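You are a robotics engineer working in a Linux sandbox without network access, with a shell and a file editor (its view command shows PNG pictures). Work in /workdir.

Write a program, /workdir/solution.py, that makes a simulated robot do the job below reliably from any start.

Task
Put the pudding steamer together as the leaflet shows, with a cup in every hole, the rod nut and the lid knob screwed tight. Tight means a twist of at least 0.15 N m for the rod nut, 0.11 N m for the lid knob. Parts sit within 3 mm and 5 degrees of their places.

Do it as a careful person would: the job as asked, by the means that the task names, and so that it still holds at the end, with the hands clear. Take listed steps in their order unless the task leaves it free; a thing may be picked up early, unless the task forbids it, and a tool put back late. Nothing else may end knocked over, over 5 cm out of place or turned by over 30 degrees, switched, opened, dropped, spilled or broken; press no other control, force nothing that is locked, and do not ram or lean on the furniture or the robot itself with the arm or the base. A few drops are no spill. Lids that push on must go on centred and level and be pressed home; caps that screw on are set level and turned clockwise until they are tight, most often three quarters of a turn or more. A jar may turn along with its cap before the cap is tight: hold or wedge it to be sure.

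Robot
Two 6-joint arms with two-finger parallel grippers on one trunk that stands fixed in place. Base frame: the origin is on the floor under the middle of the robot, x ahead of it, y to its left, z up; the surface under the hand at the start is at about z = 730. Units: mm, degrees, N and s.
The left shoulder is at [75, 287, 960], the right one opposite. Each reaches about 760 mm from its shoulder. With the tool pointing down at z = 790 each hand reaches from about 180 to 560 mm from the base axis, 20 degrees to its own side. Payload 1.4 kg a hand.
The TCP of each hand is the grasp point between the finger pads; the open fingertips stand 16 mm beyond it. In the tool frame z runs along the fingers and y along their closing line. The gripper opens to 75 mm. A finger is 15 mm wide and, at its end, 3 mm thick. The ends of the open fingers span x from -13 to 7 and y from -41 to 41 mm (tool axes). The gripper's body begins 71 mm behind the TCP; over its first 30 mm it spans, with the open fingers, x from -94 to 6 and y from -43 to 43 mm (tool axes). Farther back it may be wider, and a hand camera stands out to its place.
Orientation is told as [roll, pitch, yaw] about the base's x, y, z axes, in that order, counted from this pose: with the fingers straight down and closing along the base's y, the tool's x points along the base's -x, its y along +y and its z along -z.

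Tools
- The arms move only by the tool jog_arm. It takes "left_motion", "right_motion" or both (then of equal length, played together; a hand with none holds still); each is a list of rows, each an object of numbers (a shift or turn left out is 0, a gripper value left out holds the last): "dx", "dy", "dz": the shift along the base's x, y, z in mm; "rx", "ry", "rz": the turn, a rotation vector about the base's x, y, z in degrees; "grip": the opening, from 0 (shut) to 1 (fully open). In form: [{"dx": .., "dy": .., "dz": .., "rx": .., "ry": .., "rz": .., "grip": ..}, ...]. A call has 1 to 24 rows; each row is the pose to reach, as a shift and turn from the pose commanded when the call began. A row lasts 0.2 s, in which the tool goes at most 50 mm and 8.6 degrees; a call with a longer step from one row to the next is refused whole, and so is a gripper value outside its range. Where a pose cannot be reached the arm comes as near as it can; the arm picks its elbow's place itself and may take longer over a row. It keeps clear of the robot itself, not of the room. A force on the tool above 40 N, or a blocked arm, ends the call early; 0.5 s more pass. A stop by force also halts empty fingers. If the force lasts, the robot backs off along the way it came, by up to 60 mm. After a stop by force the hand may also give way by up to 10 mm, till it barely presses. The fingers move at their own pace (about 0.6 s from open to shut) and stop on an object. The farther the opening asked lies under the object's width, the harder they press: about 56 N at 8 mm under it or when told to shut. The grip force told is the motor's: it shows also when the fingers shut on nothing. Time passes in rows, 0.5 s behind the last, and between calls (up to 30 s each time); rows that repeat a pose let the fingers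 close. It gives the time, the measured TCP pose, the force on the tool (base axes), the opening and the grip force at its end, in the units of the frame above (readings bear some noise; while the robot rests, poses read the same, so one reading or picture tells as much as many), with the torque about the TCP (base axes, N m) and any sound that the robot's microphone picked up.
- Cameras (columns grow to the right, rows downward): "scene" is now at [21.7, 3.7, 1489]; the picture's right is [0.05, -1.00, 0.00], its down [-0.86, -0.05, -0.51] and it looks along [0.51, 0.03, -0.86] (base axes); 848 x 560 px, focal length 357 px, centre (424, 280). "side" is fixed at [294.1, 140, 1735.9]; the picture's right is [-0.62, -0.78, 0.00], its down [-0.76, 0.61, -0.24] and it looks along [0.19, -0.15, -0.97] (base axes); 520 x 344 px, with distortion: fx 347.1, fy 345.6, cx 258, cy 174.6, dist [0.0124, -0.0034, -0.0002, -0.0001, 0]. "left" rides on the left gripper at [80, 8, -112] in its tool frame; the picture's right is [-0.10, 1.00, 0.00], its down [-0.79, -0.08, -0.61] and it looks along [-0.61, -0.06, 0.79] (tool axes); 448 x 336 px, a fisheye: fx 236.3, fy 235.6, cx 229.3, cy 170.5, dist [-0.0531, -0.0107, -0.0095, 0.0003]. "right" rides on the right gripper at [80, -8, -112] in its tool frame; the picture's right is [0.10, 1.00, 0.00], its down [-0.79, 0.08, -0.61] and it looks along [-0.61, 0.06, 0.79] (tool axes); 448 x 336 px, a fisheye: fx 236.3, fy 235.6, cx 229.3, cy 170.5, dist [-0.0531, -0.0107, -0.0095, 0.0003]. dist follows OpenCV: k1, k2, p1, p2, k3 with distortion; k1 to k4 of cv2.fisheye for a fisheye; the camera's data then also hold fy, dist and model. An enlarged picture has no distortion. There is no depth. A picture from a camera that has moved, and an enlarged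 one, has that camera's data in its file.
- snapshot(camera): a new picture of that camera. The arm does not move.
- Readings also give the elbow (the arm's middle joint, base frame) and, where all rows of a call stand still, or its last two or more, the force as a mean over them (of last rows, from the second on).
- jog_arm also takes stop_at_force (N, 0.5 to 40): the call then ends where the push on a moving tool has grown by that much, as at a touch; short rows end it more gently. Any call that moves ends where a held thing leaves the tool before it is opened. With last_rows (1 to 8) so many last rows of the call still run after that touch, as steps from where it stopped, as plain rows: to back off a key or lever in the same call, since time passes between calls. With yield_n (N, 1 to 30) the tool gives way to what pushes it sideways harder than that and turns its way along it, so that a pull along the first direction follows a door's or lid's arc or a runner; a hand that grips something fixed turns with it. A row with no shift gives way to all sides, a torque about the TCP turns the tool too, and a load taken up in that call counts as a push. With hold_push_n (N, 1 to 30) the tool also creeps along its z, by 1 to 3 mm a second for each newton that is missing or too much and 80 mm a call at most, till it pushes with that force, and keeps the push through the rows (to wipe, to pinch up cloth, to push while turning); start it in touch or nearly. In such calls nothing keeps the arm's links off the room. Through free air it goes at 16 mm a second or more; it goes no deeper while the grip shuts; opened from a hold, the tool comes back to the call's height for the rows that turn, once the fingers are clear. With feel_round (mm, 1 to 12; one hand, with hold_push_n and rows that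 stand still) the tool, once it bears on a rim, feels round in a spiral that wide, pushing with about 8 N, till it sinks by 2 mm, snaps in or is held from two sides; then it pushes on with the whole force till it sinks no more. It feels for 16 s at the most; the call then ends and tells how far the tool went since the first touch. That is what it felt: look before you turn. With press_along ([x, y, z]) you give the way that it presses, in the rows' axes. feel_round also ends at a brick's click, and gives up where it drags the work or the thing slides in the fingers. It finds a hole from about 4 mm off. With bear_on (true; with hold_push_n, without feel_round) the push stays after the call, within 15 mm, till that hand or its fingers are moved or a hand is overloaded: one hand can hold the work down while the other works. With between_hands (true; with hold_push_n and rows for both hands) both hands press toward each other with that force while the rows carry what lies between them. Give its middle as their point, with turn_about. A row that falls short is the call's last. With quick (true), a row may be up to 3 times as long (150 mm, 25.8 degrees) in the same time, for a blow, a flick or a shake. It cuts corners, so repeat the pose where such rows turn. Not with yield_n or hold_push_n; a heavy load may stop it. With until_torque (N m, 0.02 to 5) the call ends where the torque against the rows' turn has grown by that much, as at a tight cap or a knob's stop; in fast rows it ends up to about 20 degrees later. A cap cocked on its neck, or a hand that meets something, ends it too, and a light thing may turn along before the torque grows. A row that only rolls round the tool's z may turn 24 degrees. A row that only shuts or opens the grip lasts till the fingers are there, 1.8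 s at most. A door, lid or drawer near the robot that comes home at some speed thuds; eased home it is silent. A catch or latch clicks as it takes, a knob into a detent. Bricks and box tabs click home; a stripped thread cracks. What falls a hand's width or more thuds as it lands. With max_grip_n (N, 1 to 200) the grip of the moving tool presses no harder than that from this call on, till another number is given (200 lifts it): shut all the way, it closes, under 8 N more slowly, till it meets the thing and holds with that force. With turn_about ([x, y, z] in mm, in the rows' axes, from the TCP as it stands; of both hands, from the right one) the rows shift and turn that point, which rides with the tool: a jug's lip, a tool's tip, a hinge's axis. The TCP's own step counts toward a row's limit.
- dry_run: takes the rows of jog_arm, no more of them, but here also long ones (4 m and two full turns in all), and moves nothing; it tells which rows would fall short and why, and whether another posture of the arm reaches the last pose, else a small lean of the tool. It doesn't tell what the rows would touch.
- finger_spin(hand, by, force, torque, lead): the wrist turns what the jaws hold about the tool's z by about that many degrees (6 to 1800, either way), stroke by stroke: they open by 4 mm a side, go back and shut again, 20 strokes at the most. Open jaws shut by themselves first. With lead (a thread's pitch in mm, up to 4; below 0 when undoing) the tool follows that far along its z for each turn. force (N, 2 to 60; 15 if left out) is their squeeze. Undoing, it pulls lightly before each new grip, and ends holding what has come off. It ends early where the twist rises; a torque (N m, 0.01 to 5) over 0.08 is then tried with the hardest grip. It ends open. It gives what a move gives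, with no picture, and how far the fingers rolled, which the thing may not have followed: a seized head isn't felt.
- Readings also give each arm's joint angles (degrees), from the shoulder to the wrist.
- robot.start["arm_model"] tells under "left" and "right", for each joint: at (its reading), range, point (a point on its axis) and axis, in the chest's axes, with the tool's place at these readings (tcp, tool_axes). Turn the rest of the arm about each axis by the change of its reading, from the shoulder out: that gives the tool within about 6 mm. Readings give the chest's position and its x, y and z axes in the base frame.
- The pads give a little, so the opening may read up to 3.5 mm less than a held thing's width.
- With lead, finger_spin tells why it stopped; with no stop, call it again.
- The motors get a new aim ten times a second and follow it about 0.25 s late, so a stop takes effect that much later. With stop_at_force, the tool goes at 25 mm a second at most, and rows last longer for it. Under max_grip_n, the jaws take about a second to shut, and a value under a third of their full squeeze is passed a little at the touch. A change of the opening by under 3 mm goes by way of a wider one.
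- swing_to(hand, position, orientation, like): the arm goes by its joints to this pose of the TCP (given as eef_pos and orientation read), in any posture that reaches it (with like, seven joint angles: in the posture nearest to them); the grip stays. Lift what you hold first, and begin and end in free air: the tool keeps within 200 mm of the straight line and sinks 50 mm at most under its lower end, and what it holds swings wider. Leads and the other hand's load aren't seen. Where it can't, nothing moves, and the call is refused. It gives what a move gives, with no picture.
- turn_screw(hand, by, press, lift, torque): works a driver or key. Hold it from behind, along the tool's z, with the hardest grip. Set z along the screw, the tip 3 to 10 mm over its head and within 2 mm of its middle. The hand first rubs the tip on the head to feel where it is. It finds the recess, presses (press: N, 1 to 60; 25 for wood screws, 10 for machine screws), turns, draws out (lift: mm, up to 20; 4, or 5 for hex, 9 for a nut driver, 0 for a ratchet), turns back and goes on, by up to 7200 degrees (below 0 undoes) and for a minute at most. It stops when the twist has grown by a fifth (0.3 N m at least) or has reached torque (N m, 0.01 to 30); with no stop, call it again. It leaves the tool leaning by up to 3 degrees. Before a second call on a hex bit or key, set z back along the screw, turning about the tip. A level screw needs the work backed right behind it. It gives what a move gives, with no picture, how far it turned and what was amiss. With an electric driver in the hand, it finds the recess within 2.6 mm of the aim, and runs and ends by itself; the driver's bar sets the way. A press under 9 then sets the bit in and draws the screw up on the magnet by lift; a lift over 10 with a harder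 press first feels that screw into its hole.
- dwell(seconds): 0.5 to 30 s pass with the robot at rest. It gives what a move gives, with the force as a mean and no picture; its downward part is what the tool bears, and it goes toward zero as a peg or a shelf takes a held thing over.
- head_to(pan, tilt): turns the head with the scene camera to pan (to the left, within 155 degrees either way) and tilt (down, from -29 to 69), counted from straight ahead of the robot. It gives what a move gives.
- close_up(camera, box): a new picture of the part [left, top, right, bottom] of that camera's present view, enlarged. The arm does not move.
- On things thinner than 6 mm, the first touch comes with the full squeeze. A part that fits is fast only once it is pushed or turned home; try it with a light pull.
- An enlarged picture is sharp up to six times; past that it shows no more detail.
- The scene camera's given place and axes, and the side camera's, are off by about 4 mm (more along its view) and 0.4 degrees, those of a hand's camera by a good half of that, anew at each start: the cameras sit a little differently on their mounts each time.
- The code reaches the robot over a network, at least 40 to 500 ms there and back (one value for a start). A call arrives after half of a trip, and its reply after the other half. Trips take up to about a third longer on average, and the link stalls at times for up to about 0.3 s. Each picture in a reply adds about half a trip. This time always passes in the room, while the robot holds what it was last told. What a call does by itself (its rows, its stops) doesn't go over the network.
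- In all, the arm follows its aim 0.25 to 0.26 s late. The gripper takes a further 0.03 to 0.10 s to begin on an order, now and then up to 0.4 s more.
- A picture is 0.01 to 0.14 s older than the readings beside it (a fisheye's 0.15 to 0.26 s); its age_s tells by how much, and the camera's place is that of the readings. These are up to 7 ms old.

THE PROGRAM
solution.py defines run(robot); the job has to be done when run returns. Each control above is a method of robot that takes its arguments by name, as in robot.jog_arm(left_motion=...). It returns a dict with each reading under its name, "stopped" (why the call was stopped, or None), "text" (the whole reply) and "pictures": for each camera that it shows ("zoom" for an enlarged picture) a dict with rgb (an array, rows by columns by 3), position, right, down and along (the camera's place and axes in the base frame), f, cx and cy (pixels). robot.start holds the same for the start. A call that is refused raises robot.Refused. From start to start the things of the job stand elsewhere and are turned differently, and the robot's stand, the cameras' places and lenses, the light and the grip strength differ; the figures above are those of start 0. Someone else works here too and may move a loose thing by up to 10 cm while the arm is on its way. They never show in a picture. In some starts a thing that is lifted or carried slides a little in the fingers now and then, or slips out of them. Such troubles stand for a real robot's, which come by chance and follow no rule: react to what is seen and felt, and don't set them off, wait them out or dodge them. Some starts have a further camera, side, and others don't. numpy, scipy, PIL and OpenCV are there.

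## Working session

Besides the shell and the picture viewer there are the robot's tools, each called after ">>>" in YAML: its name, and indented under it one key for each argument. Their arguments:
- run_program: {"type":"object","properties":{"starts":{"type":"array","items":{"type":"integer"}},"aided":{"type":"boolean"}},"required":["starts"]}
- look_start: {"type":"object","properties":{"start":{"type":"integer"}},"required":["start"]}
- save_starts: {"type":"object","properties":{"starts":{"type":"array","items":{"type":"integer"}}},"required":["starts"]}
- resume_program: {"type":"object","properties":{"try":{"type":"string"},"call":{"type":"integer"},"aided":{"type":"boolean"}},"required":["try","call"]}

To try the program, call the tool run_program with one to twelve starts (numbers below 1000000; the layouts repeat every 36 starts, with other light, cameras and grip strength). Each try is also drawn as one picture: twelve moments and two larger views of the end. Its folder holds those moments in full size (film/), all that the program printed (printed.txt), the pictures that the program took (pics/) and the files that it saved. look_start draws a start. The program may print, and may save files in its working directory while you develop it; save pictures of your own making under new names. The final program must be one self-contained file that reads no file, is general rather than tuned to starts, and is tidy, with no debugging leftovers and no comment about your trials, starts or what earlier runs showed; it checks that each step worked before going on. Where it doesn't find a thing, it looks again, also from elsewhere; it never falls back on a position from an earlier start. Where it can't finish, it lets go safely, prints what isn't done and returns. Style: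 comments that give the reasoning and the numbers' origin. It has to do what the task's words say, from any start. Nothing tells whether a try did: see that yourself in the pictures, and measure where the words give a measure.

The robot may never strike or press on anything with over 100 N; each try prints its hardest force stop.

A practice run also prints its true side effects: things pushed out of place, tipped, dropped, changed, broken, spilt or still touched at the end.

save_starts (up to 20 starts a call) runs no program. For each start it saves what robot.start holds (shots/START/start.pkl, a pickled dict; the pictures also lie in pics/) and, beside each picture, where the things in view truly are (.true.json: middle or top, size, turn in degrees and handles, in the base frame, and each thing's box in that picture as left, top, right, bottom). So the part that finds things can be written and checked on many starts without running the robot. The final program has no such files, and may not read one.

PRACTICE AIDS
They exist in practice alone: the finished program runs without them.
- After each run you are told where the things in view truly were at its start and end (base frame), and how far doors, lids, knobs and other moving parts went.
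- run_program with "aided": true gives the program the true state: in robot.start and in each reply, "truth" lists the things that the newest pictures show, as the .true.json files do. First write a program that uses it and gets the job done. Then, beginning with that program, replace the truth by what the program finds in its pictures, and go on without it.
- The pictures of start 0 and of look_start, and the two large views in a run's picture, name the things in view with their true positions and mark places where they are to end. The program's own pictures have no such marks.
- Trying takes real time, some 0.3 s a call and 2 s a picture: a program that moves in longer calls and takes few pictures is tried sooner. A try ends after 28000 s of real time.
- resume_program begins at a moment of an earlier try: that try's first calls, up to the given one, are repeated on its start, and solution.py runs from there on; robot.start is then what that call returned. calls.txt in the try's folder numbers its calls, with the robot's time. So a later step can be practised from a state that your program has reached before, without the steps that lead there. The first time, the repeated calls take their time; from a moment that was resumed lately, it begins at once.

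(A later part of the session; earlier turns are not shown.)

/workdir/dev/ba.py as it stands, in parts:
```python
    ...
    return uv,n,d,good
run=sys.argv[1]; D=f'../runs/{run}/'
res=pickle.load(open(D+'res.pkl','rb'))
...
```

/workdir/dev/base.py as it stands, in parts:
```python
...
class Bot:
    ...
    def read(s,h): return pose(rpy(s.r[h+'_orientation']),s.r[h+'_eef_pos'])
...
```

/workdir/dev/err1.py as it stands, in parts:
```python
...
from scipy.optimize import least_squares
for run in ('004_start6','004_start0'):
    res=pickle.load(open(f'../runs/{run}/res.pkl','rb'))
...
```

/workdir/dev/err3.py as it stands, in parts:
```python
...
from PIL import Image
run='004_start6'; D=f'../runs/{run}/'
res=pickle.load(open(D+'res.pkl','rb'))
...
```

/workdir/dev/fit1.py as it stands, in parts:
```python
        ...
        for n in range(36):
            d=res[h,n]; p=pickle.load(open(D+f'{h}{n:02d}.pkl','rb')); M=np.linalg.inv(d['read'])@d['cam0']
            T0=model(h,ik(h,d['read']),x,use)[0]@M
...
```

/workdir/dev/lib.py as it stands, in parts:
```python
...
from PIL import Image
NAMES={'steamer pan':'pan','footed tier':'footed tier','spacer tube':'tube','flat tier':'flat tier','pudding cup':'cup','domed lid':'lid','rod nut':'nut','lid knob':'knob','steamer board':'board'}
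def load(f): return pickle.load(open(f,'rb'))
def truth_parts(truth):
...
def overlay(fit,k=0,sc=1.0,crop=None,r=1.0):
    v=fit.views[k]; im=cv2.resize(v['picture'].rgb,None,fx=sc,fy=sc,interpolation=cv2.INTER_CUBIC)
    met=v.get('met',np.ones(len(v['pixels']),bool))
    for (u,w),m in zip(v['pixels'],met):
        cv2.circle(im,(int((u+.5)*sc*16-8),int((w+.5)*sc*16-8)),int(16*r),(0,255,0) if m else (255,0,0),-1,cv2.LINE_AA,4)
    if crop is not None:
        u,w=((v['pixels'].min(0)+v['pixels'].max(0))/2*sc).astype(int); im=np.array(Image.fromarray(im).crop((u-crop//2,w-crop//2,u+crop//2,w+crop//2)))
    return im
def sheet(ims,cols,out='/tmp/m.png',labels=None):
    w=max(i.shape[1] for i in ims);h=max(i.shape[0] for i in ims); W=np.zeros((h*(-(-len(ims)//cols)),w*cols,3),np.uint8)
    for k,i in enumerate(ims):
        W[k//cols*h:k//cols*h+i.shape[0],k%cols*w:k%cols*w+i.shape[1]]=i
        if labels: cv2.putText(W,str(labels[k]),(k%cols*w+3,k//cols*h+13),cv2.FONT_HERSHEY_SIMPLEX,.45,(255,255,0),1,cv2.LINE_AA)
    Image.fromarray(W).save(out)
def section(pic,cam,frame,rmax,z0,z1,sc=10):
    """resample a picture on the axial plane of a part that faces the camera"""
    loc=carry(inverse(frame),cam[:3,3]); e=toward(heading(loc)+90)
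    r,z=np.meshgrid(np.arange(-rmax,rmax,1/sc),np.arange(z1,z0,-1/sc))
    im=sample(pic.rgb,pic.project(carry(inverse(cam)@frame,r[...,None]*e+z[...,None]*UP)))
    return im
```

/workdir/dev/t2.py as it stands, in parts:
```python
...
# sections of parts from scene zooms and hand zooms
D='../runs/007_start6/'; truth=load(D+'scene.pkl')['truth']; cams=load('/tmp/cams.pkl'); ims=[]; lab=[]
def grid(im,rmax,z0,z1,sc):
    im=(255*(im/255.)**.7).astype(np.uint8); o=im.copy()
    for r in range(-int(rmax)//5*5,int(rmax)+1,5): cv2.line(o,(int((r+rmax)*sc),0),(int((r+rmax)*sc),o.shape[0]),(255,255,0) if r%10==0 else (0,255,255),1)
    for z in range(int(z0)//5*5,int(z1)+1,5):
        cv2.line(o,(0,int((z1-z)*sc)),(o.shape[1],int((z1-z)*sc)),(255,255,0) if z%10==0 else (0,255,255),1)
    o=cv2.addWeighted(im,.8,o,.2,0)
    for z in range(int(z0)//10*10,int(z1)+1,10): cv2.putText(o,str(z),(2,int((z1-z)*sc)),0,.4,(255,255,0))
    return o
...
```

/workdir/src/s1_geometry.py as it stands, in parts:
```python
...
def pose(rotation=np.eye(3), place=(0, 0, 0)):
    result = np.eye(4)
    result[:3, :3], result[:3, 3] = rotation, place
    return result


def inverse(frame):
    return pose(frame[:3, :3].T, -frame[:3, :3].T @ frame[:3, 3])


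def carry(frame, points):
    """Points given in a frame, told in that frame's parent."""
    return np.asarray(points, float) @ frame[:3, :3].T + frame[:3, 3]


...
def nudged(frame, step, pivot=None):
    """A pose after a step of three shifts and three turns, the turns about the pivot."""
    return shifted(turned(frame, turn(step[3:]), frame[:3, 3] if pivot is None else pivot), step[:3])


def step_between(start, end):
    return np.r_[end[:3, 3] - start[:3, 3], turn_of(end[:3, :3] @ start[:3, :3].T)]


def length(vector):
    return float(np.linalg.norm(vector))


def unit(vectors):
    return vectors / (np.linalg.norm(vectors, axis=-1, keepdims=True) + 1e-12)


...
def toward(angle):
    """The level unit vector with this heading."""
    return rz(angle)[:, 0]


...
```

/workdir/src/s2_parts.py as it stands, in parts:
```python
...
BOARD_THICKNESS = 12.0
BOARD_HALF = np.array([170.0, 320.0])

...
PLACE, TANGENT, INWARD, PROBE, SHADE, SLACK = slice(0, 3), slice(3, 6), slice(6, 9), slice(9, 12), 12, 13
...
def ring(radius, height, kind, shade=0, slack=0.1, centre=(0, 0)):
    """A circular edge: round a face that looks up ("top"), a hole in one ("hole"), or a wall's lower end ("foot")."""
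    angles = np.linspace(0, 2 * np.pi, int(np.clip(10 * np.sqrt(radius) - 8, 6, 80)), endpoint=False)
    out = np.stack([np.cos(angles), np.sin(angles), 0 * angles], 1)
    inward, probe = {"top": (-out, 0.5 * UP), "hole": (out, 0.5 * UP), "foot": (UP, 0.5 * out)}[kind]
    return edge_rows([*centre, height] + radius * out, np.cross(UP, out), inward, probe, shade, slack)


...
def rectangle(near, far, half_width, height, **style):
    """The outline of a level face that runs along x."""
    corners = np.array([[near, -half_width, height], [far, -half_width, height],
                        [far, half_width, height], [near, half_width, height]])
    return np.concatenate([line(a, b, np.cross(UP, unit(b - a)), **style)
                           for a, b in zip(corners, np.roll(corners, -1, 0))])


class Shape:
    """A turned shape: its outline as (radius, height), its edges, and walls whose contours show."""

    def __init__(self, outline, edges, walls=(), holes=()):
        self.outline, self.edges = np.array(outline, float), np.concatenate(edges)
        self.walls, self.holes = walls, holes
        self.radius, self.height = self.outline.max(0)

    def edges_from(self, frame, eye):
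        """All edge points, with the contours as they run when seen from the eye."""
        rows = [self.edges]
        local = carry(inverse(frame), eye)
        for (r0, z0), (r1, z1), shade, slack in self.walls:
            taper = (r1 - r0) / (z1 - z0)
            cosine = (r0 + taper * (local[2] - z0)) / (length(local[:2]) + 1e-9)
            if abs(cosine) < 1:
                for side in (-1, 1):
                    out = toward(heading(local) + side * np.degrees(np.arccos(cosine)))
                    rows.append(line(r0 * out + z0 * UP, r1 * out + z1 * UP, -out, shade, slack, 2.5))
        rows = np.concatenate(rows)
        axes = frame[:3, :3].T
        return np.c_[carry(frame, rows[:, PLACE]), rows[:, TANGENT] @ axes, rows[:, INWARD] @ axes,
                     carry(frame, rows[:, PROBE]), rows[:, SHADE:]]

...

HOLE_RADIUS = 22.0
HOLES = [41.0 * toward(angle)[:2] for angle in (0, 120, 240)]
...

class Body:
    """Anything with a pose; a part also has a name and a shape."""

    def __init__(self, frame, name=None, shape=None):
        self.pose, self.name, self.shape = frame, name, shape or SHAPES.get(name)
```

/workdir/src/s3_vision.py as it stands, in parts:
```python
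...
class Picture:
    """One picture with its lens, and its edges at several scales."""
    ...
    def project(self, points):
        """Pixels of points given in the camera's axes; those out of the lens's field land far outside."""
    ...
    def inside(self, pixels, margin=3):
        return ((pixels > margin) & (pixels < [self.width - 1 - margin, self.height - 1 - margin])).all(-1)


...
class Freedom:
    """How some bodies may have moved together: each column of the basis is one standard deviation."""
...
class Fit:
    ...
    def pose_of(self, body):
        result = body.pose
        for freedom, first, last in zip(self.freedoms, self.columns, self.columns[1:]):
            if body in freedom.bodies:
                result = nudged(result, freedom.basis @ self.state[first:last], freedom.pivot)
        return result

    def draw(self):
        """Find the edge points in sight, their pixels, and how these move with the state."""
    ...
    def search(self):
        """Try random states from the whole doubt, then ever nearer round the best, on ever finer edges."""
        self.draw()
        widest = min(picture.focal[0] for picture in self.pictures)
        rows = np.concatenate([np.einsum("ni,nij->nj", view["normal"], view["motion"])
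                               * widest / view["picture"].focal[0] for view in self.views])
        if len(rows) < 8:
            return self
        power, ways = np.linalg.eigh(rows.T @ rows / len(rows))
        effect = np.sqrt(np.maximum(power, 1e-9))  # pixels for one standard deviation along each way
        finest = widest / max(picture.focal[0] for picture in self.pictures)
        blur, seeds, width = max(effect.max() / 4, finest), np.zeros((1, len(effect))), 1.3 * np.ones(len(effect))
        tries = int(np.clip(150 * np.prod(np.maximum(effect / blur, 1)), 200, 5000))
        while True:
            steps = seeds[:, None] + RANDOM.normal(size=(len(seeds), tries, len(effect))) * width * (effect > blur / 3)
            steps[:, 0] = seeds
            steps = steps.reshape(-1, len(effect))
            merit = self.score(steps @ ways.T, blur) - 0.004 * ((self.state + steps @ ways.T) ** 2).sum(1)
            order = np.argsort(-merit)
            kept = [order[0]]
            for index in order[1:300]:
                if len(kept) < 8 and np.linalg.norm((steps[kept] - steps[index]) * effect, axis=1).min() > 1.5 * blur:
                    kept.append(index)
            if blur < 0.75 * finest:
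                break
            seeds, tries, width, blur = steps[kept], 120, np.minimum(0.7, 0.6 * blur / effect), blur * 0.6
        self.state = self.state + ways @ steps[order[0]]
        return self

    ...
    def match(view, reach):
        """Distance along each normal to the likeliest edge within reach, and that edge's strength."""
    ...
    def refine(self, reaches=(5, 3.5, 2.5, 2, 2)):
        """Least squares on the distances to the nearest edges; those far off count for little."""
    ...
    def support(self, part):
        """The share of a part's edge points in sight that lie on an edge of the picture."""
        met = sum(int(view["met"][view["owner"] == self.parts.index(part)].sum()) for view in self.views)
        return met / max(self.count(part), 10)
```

View /tmp/m.png

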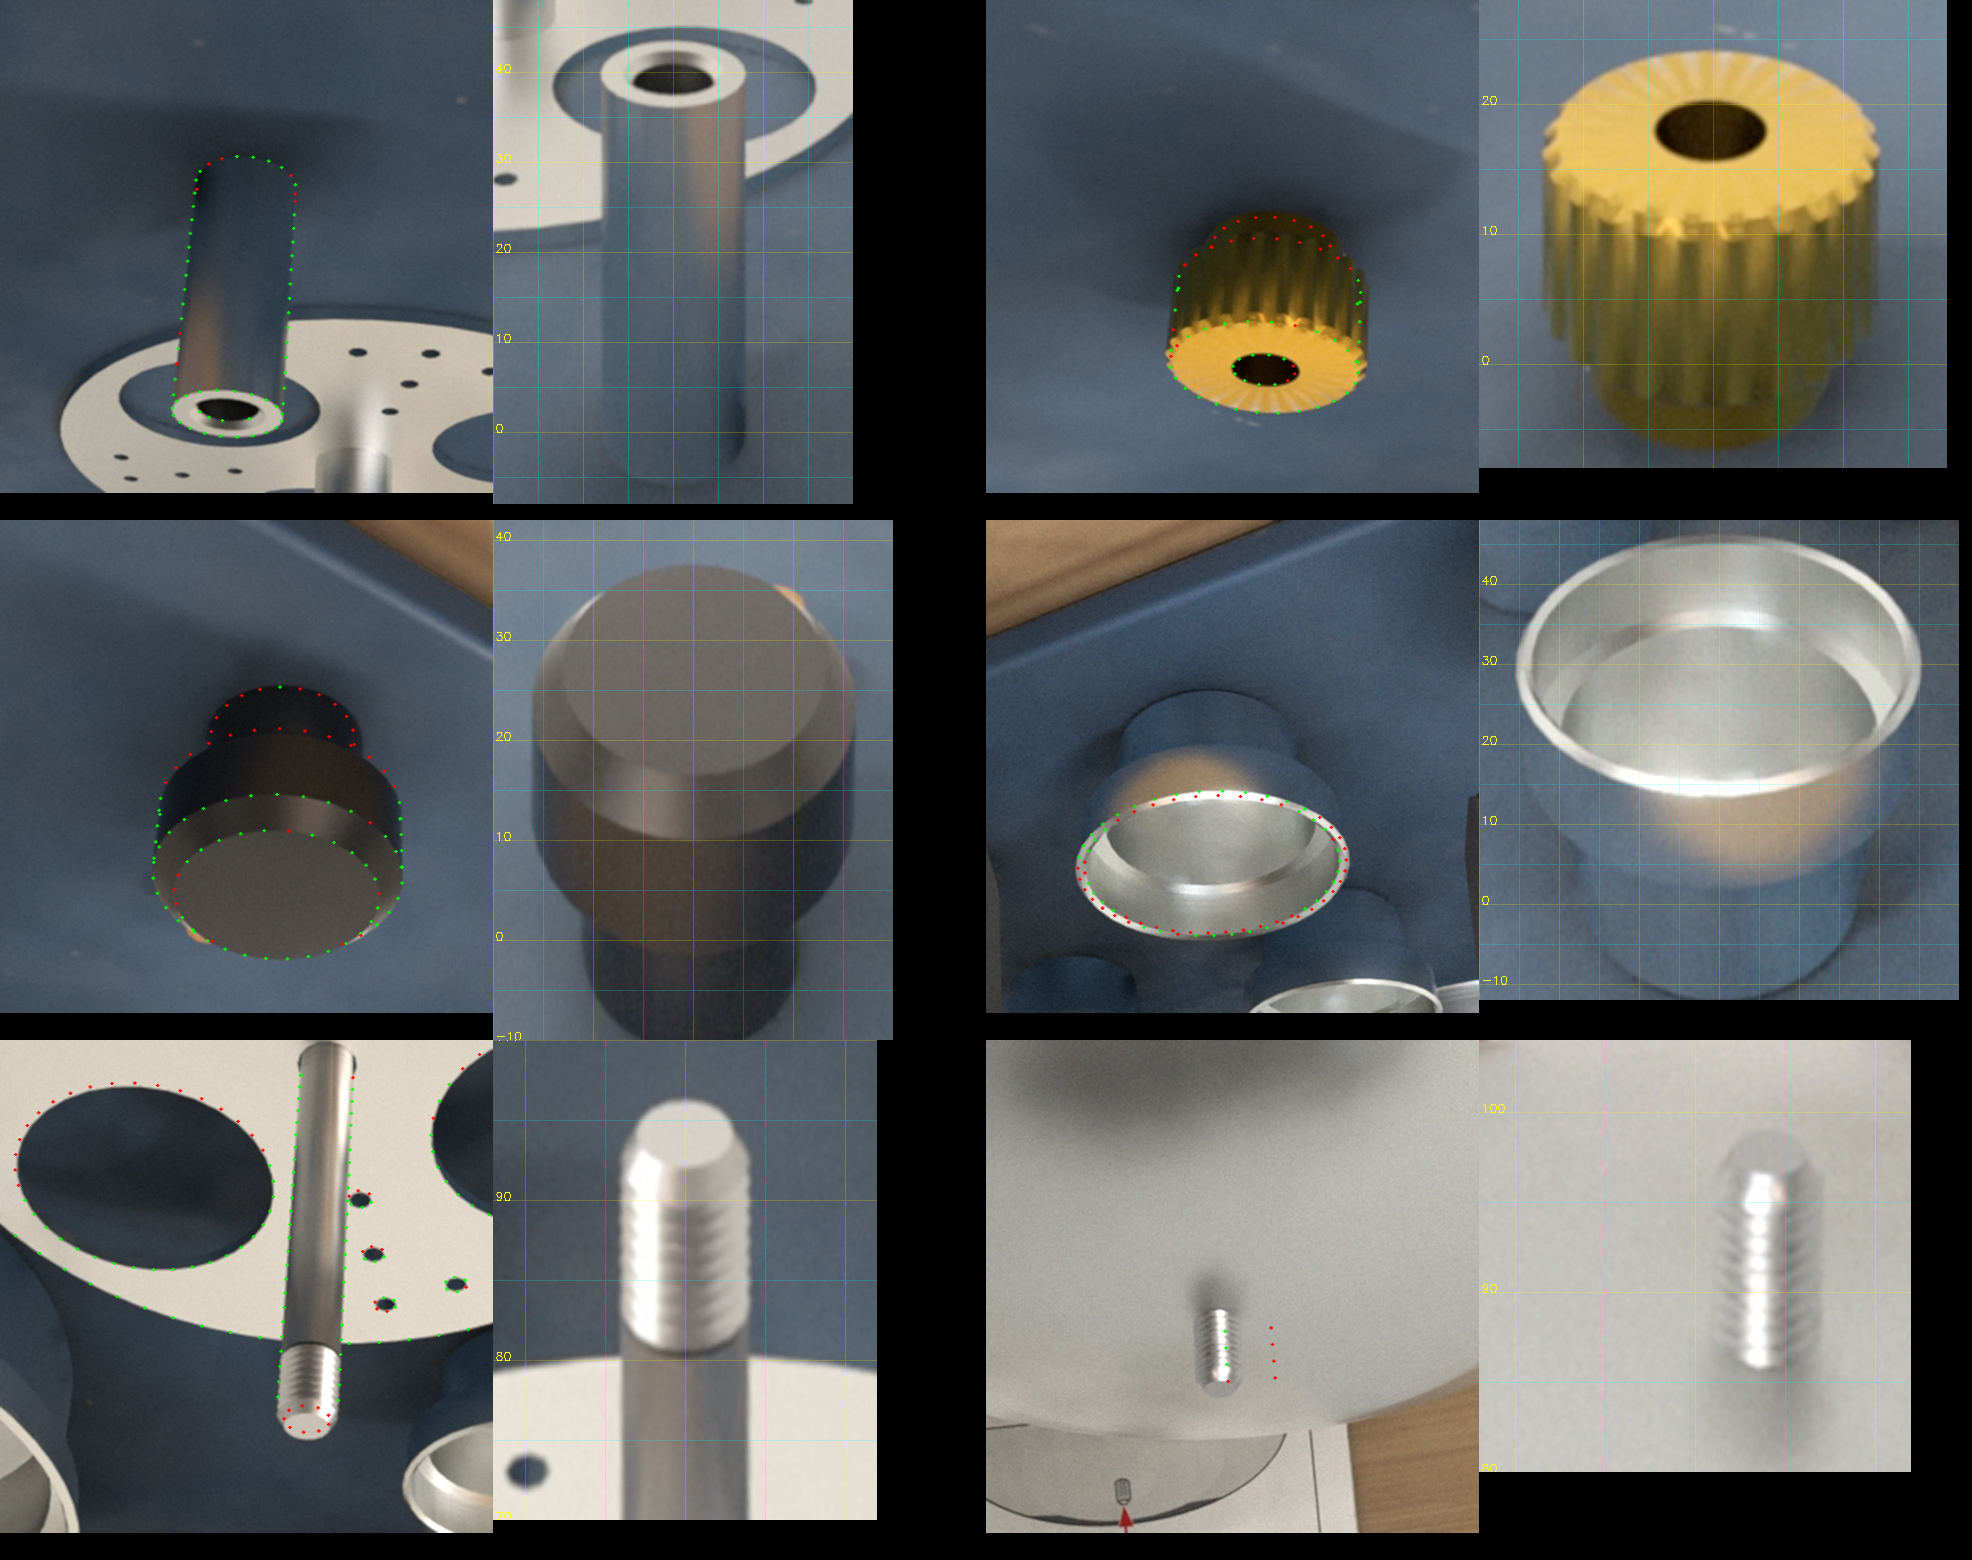

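```bash
cd /workdir/dev; cat > dims.py <<'EOF'
from lib import *
import glob, scipy.sparse as sp, scipy.sparse.linalg as sla
par=dict(pr=69.,hr=22.,hd=41.,fz=26.,rodz=93.,rodr=3.,panr=81.,panz=46.,pani=79.,cr=25.2,cz=31.5,ci=23.8,hubz=16.,hubr=8.,tz=40.,tr=8.,nz=18.,nr=12.,nh=4.2,kz=28.,kr=13.,k2=16.,k2z=25.,bx=170.,by=320.,lr=76.,lz=0.)
keys=list(par)
def R(n,r,z,kind,shade=0,slack=.1,c=(0,0)):
    e=ring(n,0,kind,shade,slack); out=e[:,PLACE]/n; d=np.array([*c,z])+(r-n)*out; e[:,PLACE]+=d; e[:,PROBE]+=d; return e
def build(p):
    pl=lambda z:[R(69,p['pr'],z,'top',1)]+[R(22,p['hr'],z,'hole',1,c=h*p['hd']/41) for h in HOLES]+[R(2,2,z,'hole',1,c=h) for h in STEAM_HOLES]
    bd=rectangle(-170,170,320,0,slack=1.,spacing=15); 
    for s in (PLACE,PROBE): bd[:,s]*=[p['bx']/170,p['by']/320,1]
    return {'footed tier':pl(p['fz'])+[R(3,p['rodr'],p['rodz'],'top')],'flat tier':pl(2)+[R(8,p['hubr'],p['hubz'],'top')],'pan':[R(81,p['panr'],p['panz'],'top',1),R(79,p['pani'],p['panz'],'hole',1)],
     'cup':[R(25,p['cr'],p['cz'],'top',1),R(24,p['ci'],p['cz'],'hole',1)],'tube':[R(8,p['tr'],p['tz'],'top',1)],'nut':[R(12,p['nr'],p['nz'],'top',1,.3),R(4,p['nh'],p['nz'],'hole',1)],
     'knob':[R(13,p['kr'],p['kz'],'top'),R(16,p['k2'],p['k2z'],'top')],'board':[bd],'lid':[R(76,p['lr'],p['lz'],'foot')]}
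sets=[]
cams=load('/tmp/cams.pkl')
for run in ('004_start0','004_start6'):
    D=f'../runs/{run}/'; tr=load(D+'scene.pkl')['truth']; parts=truth_parts(tr)
    if not any(p.name=='board' for p in parts): parts.append(Body(pose(place=[515,-20,742]),'board'))
    res=load(D+'res.pkl'); views=[]
    for (h,n),v in res.items():
        if v['ni']>200 and n%2==0: views.append(([D+f'{h}{n:02d}.pkl']+glob.glob(D+f'{h}{n:02d}z.pkl'),Body(v['cam'])))
    if run.endswith('6'):
        for n in cams: views.append((glob.glob(f'../runs/007_start6/{n}*.pkl'),Body(cams[n])))
    fs=glob.glob(D+'z_*.pkl'); views.append((fs,Body(Picture(load(fs[0])).pose))); views[-1][1].new=True
    sets.append((parts,views))
for p in sum((s[0] for s in sets),[]): p.p0=p.pose.copy()
for it in range(5):
    E={k:np.concatenate(v) for k,v in build(par).items()}; dE={k:np.zeros((len(v),3,len(keys))) for k,v in E.items()}
    for j,k in enumerate(keys):
        for n,v in build(dict(par,**{k:par[k]+.01})).items(): dE[n][:,:,j]=(np.concatenate(v)[:,PLACE]-E[n][:,PLACE])/.01
    for n in E: SHAPES[n].edges=np.c_[E[n],np.arange(len(E[n]))]; SHAPES[n].walls=()
    SHAPES['cup'].outline[3:6,1]=[22,par['cz'],par['cz']]; SHAPES['footed tier'].outline[:4,1]=par['fz']+np.array([-2,-2,0,0]); SHAPES['pan'].outline[4:6,1]=par['panz']; SHAPES['footed tier'].outline[-2:,1]=par['rodz']
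    allp=sum((s[0] for s in sets),[]); N=len(keys)+1+3*len(allp); A=np.eye(N)*.01; b=np.zeros(N); sup={}
    for i,p in enumerate(allp):
        k=len(keys)+1+3*i; A[k,k]=A[k+1,k+1]=1/.3**2*30; b[k:k+2]=(p.p0-p.pose)[:2,3]/.3**2*30; A[k+2,k+2]=1
    for parts,views in sets:
        for fs,cam in views:
            pics=[Picture(load(f)) for f in fs]
            if it==0 and hasattr(cam,'new'): cam.pose=Fit(pics,cam,parts,[Freedom([cam],[4,4,6,.4,.4,.4])]).search().refine().pose_of(cam)
            f=Fit(pics,cam,parts,[Freedom([cam],[3,3,3,1,1,1]),Freedom(parts,[1e-3]*3+[0]*3)]).refine((4,3,2) if it<2 else (2,2)); cam.pose=f.pose_of(cam)
            f.state[:]=0; f.draw(); Js=[];g=[];w=[]
            for v in f.views:
                if not len(v['pixels']): continue
                gap,st=f.match(v,(4 if it<2 else 2)+1.5*v['noise']); rows=np.einsum('ni,nij->nj',v['normal'],v['motion']); G=rows[:,6:]*1e3; J=np.zeros((len(gap),N+6)); J[:,N:]=rows[:,:6]
                for o in np.unique(v['owner']):
                    m=v['owner']==o; p=parts[o]; e=v['edges'][m]; k=len(keys)+1+3*allp.index(p)
                    J[m,:len(keys)]=np.einsum('ni,nij->nj',G[m]@p.pose[:3,:3],dE[p.name][e[:,14].astype(int)]); J[m,k:k+2]=G[m,:2]
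                    J[m,k+2]=(G[m]*np.cross(UP,e[:,PLACE]-p.pose[:3,3])).sum(1)*np.pi/180
                    sup.setdefault(p.name,[]).extend(((abs(gap)<.4+1.5*v['noise'])&(st>2.5))[m])
                J[:,len(keys)]=v['edges'][:,SHADE]
                Js.append(J); g.append(gap); w.append(st**2/(st**2+25)/v['noise']**2/(1+(gap/((1.5 if it<2 else .5)+1.5*v['noise']))**2)**2)
            J=np.concatenate(Js);g=np.concatenate(g);w=np.concatenate(w); H=J.T@(J*w[:,None]); r=J.T@(w*g); Ci=np.linalg.inv(H[N:,N:]+np.eye(6)*.01)
            A+=H[:N,:N]-H[:N,N:]@Ci@H[N:,:N]; b+=r[:N]-H[:N,N:]@Ci@r[N:]
    x=np.linalg.solve(A,b)
    for j,k in enumerate(keys): par[k]+=x[j]
    for i,p in enumerate(allp): k=len(keys)+1+3*i; p.pose=nudged(p.pose,np.array([x[k],x[k+1],0,0,0,x[k+2]]))
    print(it,{k:round(float(v),2) for k,v in par.items()},'bias',x[len(keys)].round(2),{k:round(float(np.mean(v)),2) for k,v in sup.items()})
pickle.dump([([(p.name,p.pose) for p in parts],[(fs,c.pose) for fs,c in views]) for parts,views in sets],open('bundle.pkl','wb'))
EOF
time python3 dims.py | tail -3
```

```text
2 {'pr': 69.07, 'hr': 21.69, 'hd': 41.01, 'fz': 25.48, 'rodz': 93.17, 'rodr': 2.99, 'panr': 81.1, 'panz': 45.04, 'pani': 79.44, 'cr': 25.87, 'cz': 30.91, 'ci': 25.05, 'hubz': 15.51, 'hubr': 8.48, 'tz': 39.6, 'tr': 8.12, 'nz': 16.67, 'nr': 12.28, 'nh': 4.09, 'kz': 26.78, 'kr': 13.1, 'k2': 15.85, 'k2z': 23.85, 'bx': 170.32, 'by': 319.04, 'lr': 75.96, 'lz': 1.01} bias -0.15 {'pan': 0.41, 'footed tier': 0.81, 'flat tier': 0.63, 'cup': 0.48, 'lid': 0.52, 'board': 0.8, 'tube': 0.74, 'nut': 0.81}
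3 {'pr': 69.06, 'hr': 21.69, 'hd': 41.0, 'fz': 25.48, 'rodz': 93.15, 'rodr': 2.97, 'panr': 81.07, 'panz': 44.99, 'pani': 79.58, 'cr': 25.86, 'cz': 31.01, 'ci': 25.7, 'hubz': 15.71, 'hubr': 8.81, 'tz': 39.58, 'tr': 8.11, 'nz': 16.56, 'nr': 12.22, 'nh': 4.09, 'kz': 26.78, 'kr': 13.1, 'k2': 15.85, 'k2z': 23.85, 'bx': 170.32, 'by': 319.01, 'lr': 75.97, 'lz': 1.16} bias -0.16 {'pan': 0.41, 'footed tier': 0.8, 'flat tier': 0.63, 'cup': 0.52, 'lid': 0.52, 'board': 0.8, 'tube': 0.74, 'nut': 0.81}
4 {'pr': 69.05, 'hr': 21.67, 'hd': 40.99, 'fz': 25.5, 'rodz': 93.16, 'rodr': 2.98, 'panr': 81.04, 'panz': 44.88, 'pani': 79.85, 'cr': 25.92, 'cz': 31.01, 'ci': 26.08, 'hubz': 15.91, 'hubr': 9.0, 'tz': 39.6, 'tr': 8.12, 'nz': 16.5, 'nr': 12.19, 'nh': 4.09, 'kz': 26.78, 'kr': 13.1, 'k2': 15.85, 'k2z': 23.85, 'bx': 170.28, 'by': 318.93, 'lr': 75.96, 'lz': 1.14} bias -0.14 {'pan': 0.42, 'footed tier': 0.81, 'flat tier': 0.63, 'cup': 0.64, 'lid': 0.53, 'board': 0.8, 'tube': 0.74, 'nut': 0.81}
real	0m16.704s
user	0m32.662s
sys	0m0.311s
```

```bash
cd /workdir/dev; cat > t3.py <<'EOF'
from lib import *
exec(open('t2.py').read().split("def grid")[1].split("for n,name")[0].join(["def grid",""]))
B=load('bundle.pkl'); parts,views=B[1]; ims=[]
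def get(n): return [T for k,T in parts if k==n][0]
for key,name,rm,z0,z1,sc in (('007_start6/lidz.pkl','lid',90,-60,130,3.4),('z_','lid',90,-70,160,3),('007_start6/panz.pkl','pan',110,-60,100,2.9)):
    for fs,cam in views:
        for f in fs:
            if key in f:
                P=Picture(load(f))
                if P.inside(P.project(carry(inverse(cam),get(name)[:3,3]+[0,0,45])),150): ims.append(grid(section(P,cam,get(name),rm,z0,z1,sc),rm,z0,z1,sc)); break
# shallow views of the lid
c=[]
for fs,cam in views:
    P=Picture(load(fs[0])); d=cam[:3,3]-get('lid')[:3,3]-[0,0,80]
    if P.fisheye is not None and P.inside(P.project(carry(inverse(cam),get('lid')[:3,3]+[0,0,45])),60): c.append((d[2]/length(d)+length(d)/1500,P,cam))
c.sort(key=lambda x:x[0])
for e,P,cam in c[:3]: ims.append(grid(section(P,cam,get('lid'),90,-40,130,3.4),90,-40,130,3.4))
sheet(ims,3)
EOF
rm -f /tmp/m.png; python3 t3.py
```

```text
(no output)
```

View /tmp/m.png

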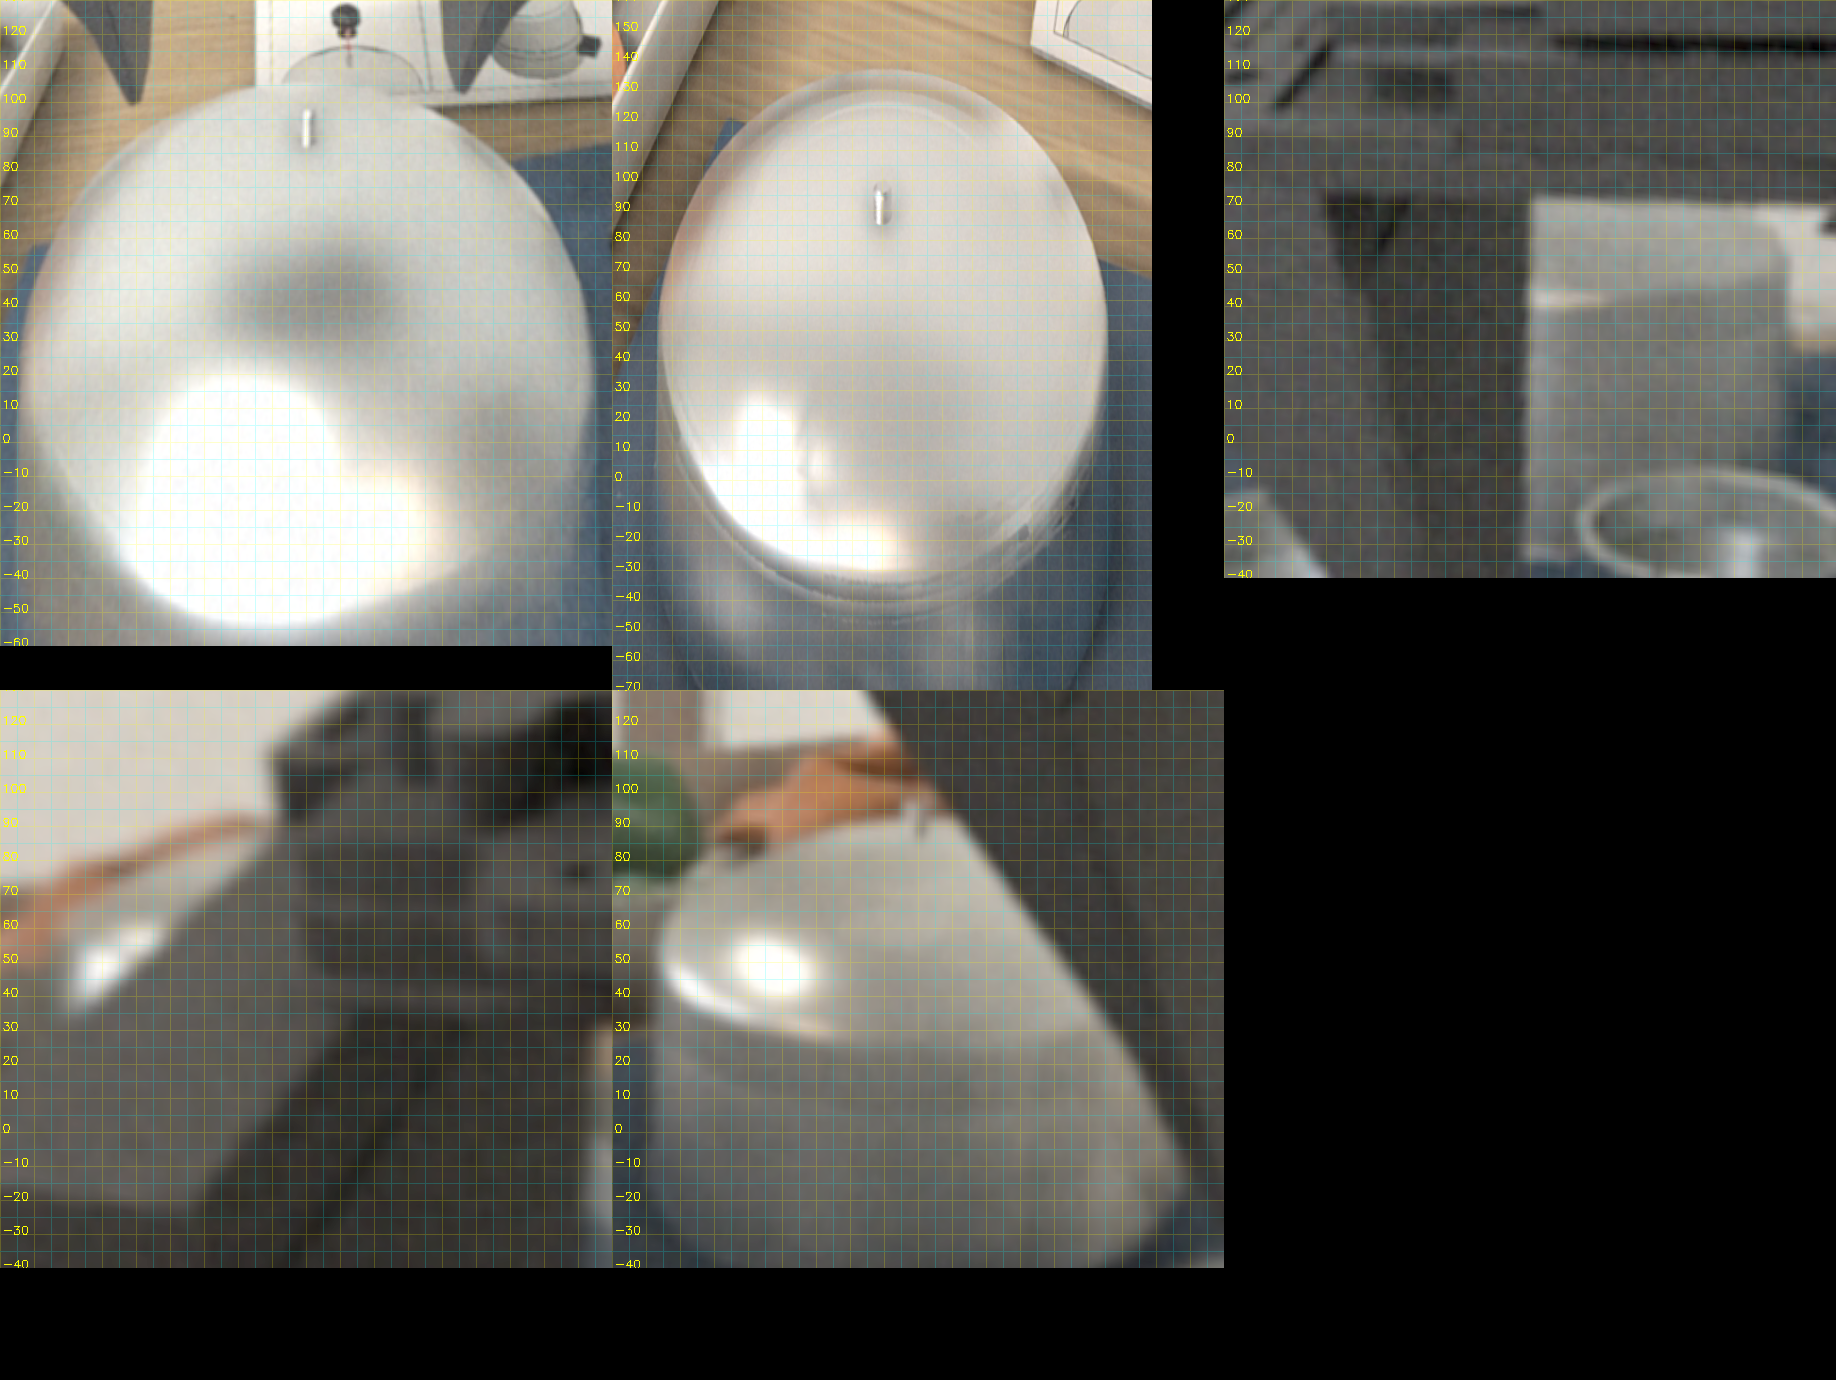

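```bash
cd /workdir/dev; python3 - <<'EOF'
s=open('../src/s2_parts.py').read()
a=s.index('HOLE_RADIUS = 22.0'); b=s.index('class Body:')
s=s[:a]+'''HOLE_RADIUS = 21.8
HOLES = [41.0 * toward(angle)[:2] for angle in (0, 120, 240)]
STEAM_HOLES = [radius * toward(angle + side)[:2] for angle in (60, 180, 300)
               for radius, side in ((30, 0), (44, 0), (58, 0), (56, 14), (56, -14))]
DOME = [(76.2, 1), (76.2, 52), (74.5, 59), (71, 65), (65, 70.5), (56, 75.5), (42, 81), (22, 85.5), (3, 87)]


def plate_edges(height):
    return ([ring(69, height, "top", 1)] + [ring(HOLE_RADIUS, height, "hole", 1, centre=hole) for hole in HOLES]
            + [ring(2, height, "hole", 1, 0.2, hole) for hole in STEAM_HOLES])


def bore_edges(height):
    """The mouth of the tube or of the flat tier's hub: a bright face, a chamfer and the dark bore."""
    return [ring(8, height, "top", 1), ring(5.6, height, "hole", 1, 0.15), ring(4.4, height - 1.3, "hole", 1, 0.15)]


SHAPES = {
    "board": Shape([(0, 0)], [rectangle(-BOARD_HALF[0], BOARD_HALF[0], BOARD_HALF[1], 0, slack=1.0, spacing=15)]),
    "pan": Shape([(0, 0), (72, 0), (74, 36), (80, 38), (81, 45.3), (79, 45.3), (78, 39), (72, 38), (71, 2), (0, 2)],
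                 [ring(81, 45.3, "top", 1, 0.3)]),
    "footed tier": Shape([(0, 23.7), (69, 23.7), (69, 25.7), (4, 25.7), (4, 92), (3, 93.4), (0, 93.4)],
                         plate_edges(25.7) + [ring(3, 93.4, "top", 1)], [((4, 28), (4, 91), 0, 0.1)], HOLES),
    "flat tier": Shape([(4.4, 0), (69, 0), (69, 2.2), (8, 2.2), (8, 16), (5.6, 16), (4.4, 14.7), (4.4, 0)],
                       plate_edges(2.2) + bore_edges(16), [((8, 3), (8, 16), 0, 0.1)], HOLES),
    "cup": Shape([(0, 0), (17, 0), (21, 19), (24.3, 21), (25.5, 31.3), (24, 31.3), (23, 22), (20, 20), (16, 1), (0, 1)],
                 [ring(25.6, 31.3, "top", 1, 0.25), ring(24.3, 21, "foot", 0, 0.4), ring(17, 0, "foot", 0, 0.4)],
                 [((17, 0), (21, 19), 0, 0.4), ((24.3, 21), (25, 30), 0, 0.4)]),
    "tube": Shape([(4.4, 0), (8, 0), (8, 40), (5.6, 40), (4.4, 38.7), (4.4, 0)],
                  bore_edges(40) + [ring(8, 0, "foot")], [((8, 1), (8, 39), 0, 0.1)]),
    "nut": Shape([(4.1, 0), (9, 0), (9, 5), (12.4, 5), (12.4, 17), (11.5, 17.7), (4.1, 17.7), (4.1, 0)],
                 [ring(12.3, 17.2, "top", 1, 0.4), ring(4.1, 17.7, "hole", 1), ring(12.4, 5, "foot", 0, 0.4),
                  ring(9, 0, "foot", 0, 0.2)], [((12.5, 5), (12.5, 17), 0, 0.3), ((9, 0), (9, 5), 0, 0.2)]),
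    "lid": Shape(DOME + [(3, 98), (0, 98)], [ring(76.2, 1, "foot", 0, 0.4)], [(*DOME[:2], 0, 0.4)], dome=DOME),
    "knob": Shape([(0, 0), (10.8, 0), (10.8, 12), (16, 14), (16, 24.2), (13.1, 27.2), (0, 27.2)],
                  [ring(13.1, 27.2, "top"), ring(16, 24.2, "top"), ring(16, 14, "foot", -1, 0.3),
                   ring(10.8, 0, "foot", -1, 0.3)], [((16, 14), (16, 24), -1, 0.1), ((10.8, 0), (10.8, 12), -1, 0.2)]),
}


'''+s[b:]
s=s.replace("def __init__(self, outline, edges, walls=(), holes=()):","def __init__(self, outline, edges, walls=(), holes=(), dome=()):").replace("self.walls, self.holes = walls, holes","self.walls, self.holes, self.dome = walls, holes, np.array(dome, float)")
s=s.replace("""        rows = np.concatenate(rows)
        axes""","""        for below, corner, above in zip(self.dome, self.dome[1:], self.dome[2:]):
            # A dome's contour runs where the slope below a corner and the slope above it face different ways.
            points = ring(*corner, "top", 0, 0.4)
            out, sight = -points[:, INWARD], local - points[:, PLACE]
            facing = [(out * sight).sum(1) * dz - sight[:, 2] * dr > 0 for dr, dz in (corner - below, above - corner)]
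            points[:, INWARD] -= UP
            points[:, PROBE] += 0.5 * out
            rows.append(points[facing[0] != facing[1]])
        rows = np.concatenate(rows)
        axes""")
s=s.replace("BOARD_HALF = np.array([170.0, 320.0])","BOARD_HALF = np.array([170.0, 319.5])")
open('../src/s2_parts.py','w').write(s)
EOF
cat > t4.py <<'EOF'
from lib import *
import glob
# calibrate the scene camera on the known parts, then look at every part
def scene_cam(D):
    tr=load(D+'scene.pkl')['truth']; parts=truth_parts(tr); good=[p for p in parts if p.tilt<2 and p.name not in('lid','board')]
    pics=[Picture(load(f)) for f in glob.glob(D+'z_*.pkl')]; cam=Body(pics[0].pose)
    f=Fit(pics,cam,good,[Freedom([cam],[4,4,6,.4,.4,.4])],[p for p in parts if p.name=='lid']).search().refine()
    e=step_between(cam.pose,f.pose_of(cam)); cam.pose=f.pose_of(cam)
    return cam,parts,e
if __name__=='__main__':
  B=load('bundle.pkl'); data=[]
  for D in sorted(glob.glob('../runs/009*/')+glob.glob('../runs/010*/')):
    cam,parts,e=scene_cam(D); print(D[-8:],e); data.append(([Picture(load(D+'z_lid.pkl'))],cam,[p for p in parts if p.name=='lid'][0],[]))
  parts,views=B[1]; lid=Body([T for k,T in parts if k=='lid'][0],'lid')
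  for fs,cam in views:
    if 'lid' in fs[0]: data.append(([Picture(load(f)) for f in fs if 'z0' not in f],Body(cam),lid,[]))
  S=SHAPES['lid']; dome=np.array(DOME,float)
  for it in range(6):
    nrm=unit(np.array([[dz,-dr] for dr,dz in np.r_[dome[1:2]-dome[:1],dome[2:]-dome[:-2],dome[-1:]-dome[-2:-1]]])); gaps=[[] for _ in dome]
    for pics,cam,lid,_ in data:
        f=Fit(pics,cam,[lid],[Freedom([lid],[1e-3]*3+[0]*3)]); f.draw()
        for v in f.views:
            gap,st=f.match(v,np.full(len(v['pixels']),8. if it<3 else 4.)); G=np.einsum('ni,nij->nj',v['normal'],v['motion'])*1e3; L=carry(inverse(lid.pose),v['edges'][:,PLACE]); out=unit(L*[1,1,0])@lid.pose[:3,:3].T
            for g,s,Gi,l,o in zip(gap,st,G,L,out):
                k=np.argmin(abs(dome[:,1]-l[2]))
                if abs(dome[k,1]-l[2])>.01: k=1
                if s>3: gaps[k].append(g/(Gi@(o*nrm[k,0]+UP*nrm[k,1])))
    d=np.array([np.median(g) if len(g)>5 else 0 for g in gaps]); dome+=d[:,None]*nrm
    print([len(g) for g in gaps],d,dome.round(1).tolist())
    SHAPES['lid']=Shape(list(dome)+[(3,98),(0,98)],[ring(*dome[0],'foot',0,.4)],[(dome[0],dome[1],0,.4)],dome=dome)
    for _,_,lid,_ in data: lid.shape=SHAPES['lid']
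  ims=[]
  for pics,cam,lid,_ in data:
    f=Fit(pics,cam,[lid],[Freedom([lid],[3,3,0,0,0,0])]).search().refine(); print(step_between(lid.pose,f.pose_of(lid))[:2],round(f.support(lid),2),end='; ')
    ims.append(overlay(f,0,.85,440,1.3))
  sheet(ims,4)
EOF
rm -f /tmp/m.png; python3 t4.py
```

```text
_start0/ [ 1.13 -3.37  3.24 -0.12  0.2   0.15]
_start1/ [ 2.96  2.29 -8.04 -0.1   0.18 -0.26]
start10/ [-1.54  1.02  0.1  -0.16  0.27 -0.07]
start12/ [-3.56 -0.58  2.66 -0.08  0.21 -0.05]
start15/ [-4.32  2.82  1.02  0.18 -0.07  0.02]
start16/ [ 1.2   0.34 -5.95  0.52  0.01  0.29]
start17/ [ 3.36  0.22 -3.55 -0.3  -0.13 -0.24]
start18/ [ 1.64 -2.6  -4.83  0.3  -0.3  -0.08]
start19/ [-2.31 -3.14 -1.78  0.17 -0.01 -0.11]
_start3/ [-1.59 -2.08 -0.21 -0.06  0.03  0.13]
_start8/ [ 0.08 -3.64  1.74  0.42 -0.39 -0.16]
[233, 464, 135, 264, 55, 0, 0, 0, 0] [-0.32 -1.35 -0.26  0.15 -0.49  0.    0.    0.    0.  ] [[75.9, 1.0], [74.9, 52.0], [74.3, 58.9], [71.1, 65.1], [64.7, 70.1], [56.0, 75.5], [42.0, 81.0], [22.0, 85.5], [3.0, 87.0]]
[241, 427, 161, 320, 20, 10, 0, 0, 0] [-0.01 -0.38 -0.09  0.02 -0.35 -0.81  0.    0.    0.  ] [[75.9, 1.0], [74.5, 51.9], [74.2, 58.9], [71.1, 65.1], [64.5, 69.8], [55.6, 74.8], [42.0, 81.0], [22.0, 85.5], [3.0, 87.0]]
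[239, 415, 168, 334, 25, 0, 0, 0, 0] [ 0.   -0.16 -0.01  0.01 -0.41  0.    0.    0.    0.  ] [[75.9, 1.0], [74.3, 51.9], [74.2, 58.9], [71.1, 65.1], [64.3, 69.5], [55.6, 74.8], [42.0, 81.0], [22.0, 85.5], [3.0, 87.0]]
[248, 398, 178, 346, 4, 7, 0, 0, 0] [-0.01 -0.06  0.01 -0.01  0.   -0.19  0.    0.    0.  ] [[75.9, 1.0], [74.3, 51.9], [74.2, 58.9], [71.1, 65.1], [64.3, 69.5], [55.6, 74.6], [42.0, 81.0], [22.0, 85.5], [3.0, 87.0]]
[248, 408, 180, 345, 8, 5, 0, 0, 0] [ 0.   -0.02 -0.    0.    0.08  0.    0.    0.    0.  ] [[75.9, 1.0], [74.2, 51.9], [74.2, 58.9], [71.1, 65.1], [64.3, 69.5], [55.6, 74.6], [42.0, 81.0], [22.0, 85.5], [3.0, 87.0]]
[248, 409, 180, 344, 11, 3, 0, 0, 0] [ 0.   -0.   -0.   -0.   -0.08  0.    0.    0.    0.  ] [[75.9, 1.0], [74.2, 51.9], [74.2, 58.9], [71.1, 65.1], [64.3, 69.5], [55.6, 74.6], [42.0, 81.0], [22.0, 85.5], [3.0, 87.0]]
[0.18 0.03] 0.72; [0.04 0.02] 0.67; [ 0.22 -0.07] 0.78; [-0.23 -0.04] 0.94; [-0.17 -0.08] 0.74; [-0.16 -0.03] 0.93; [-0.02 -0.06] 0.78; [-0.14 -0.  ] 0.87; [-0.06 -0.04] 0.82; [-0.02  0.04] 0.76; [ 0.11 -0.21] 0.84; [ 0.15 -0.28] 0.73; 
```

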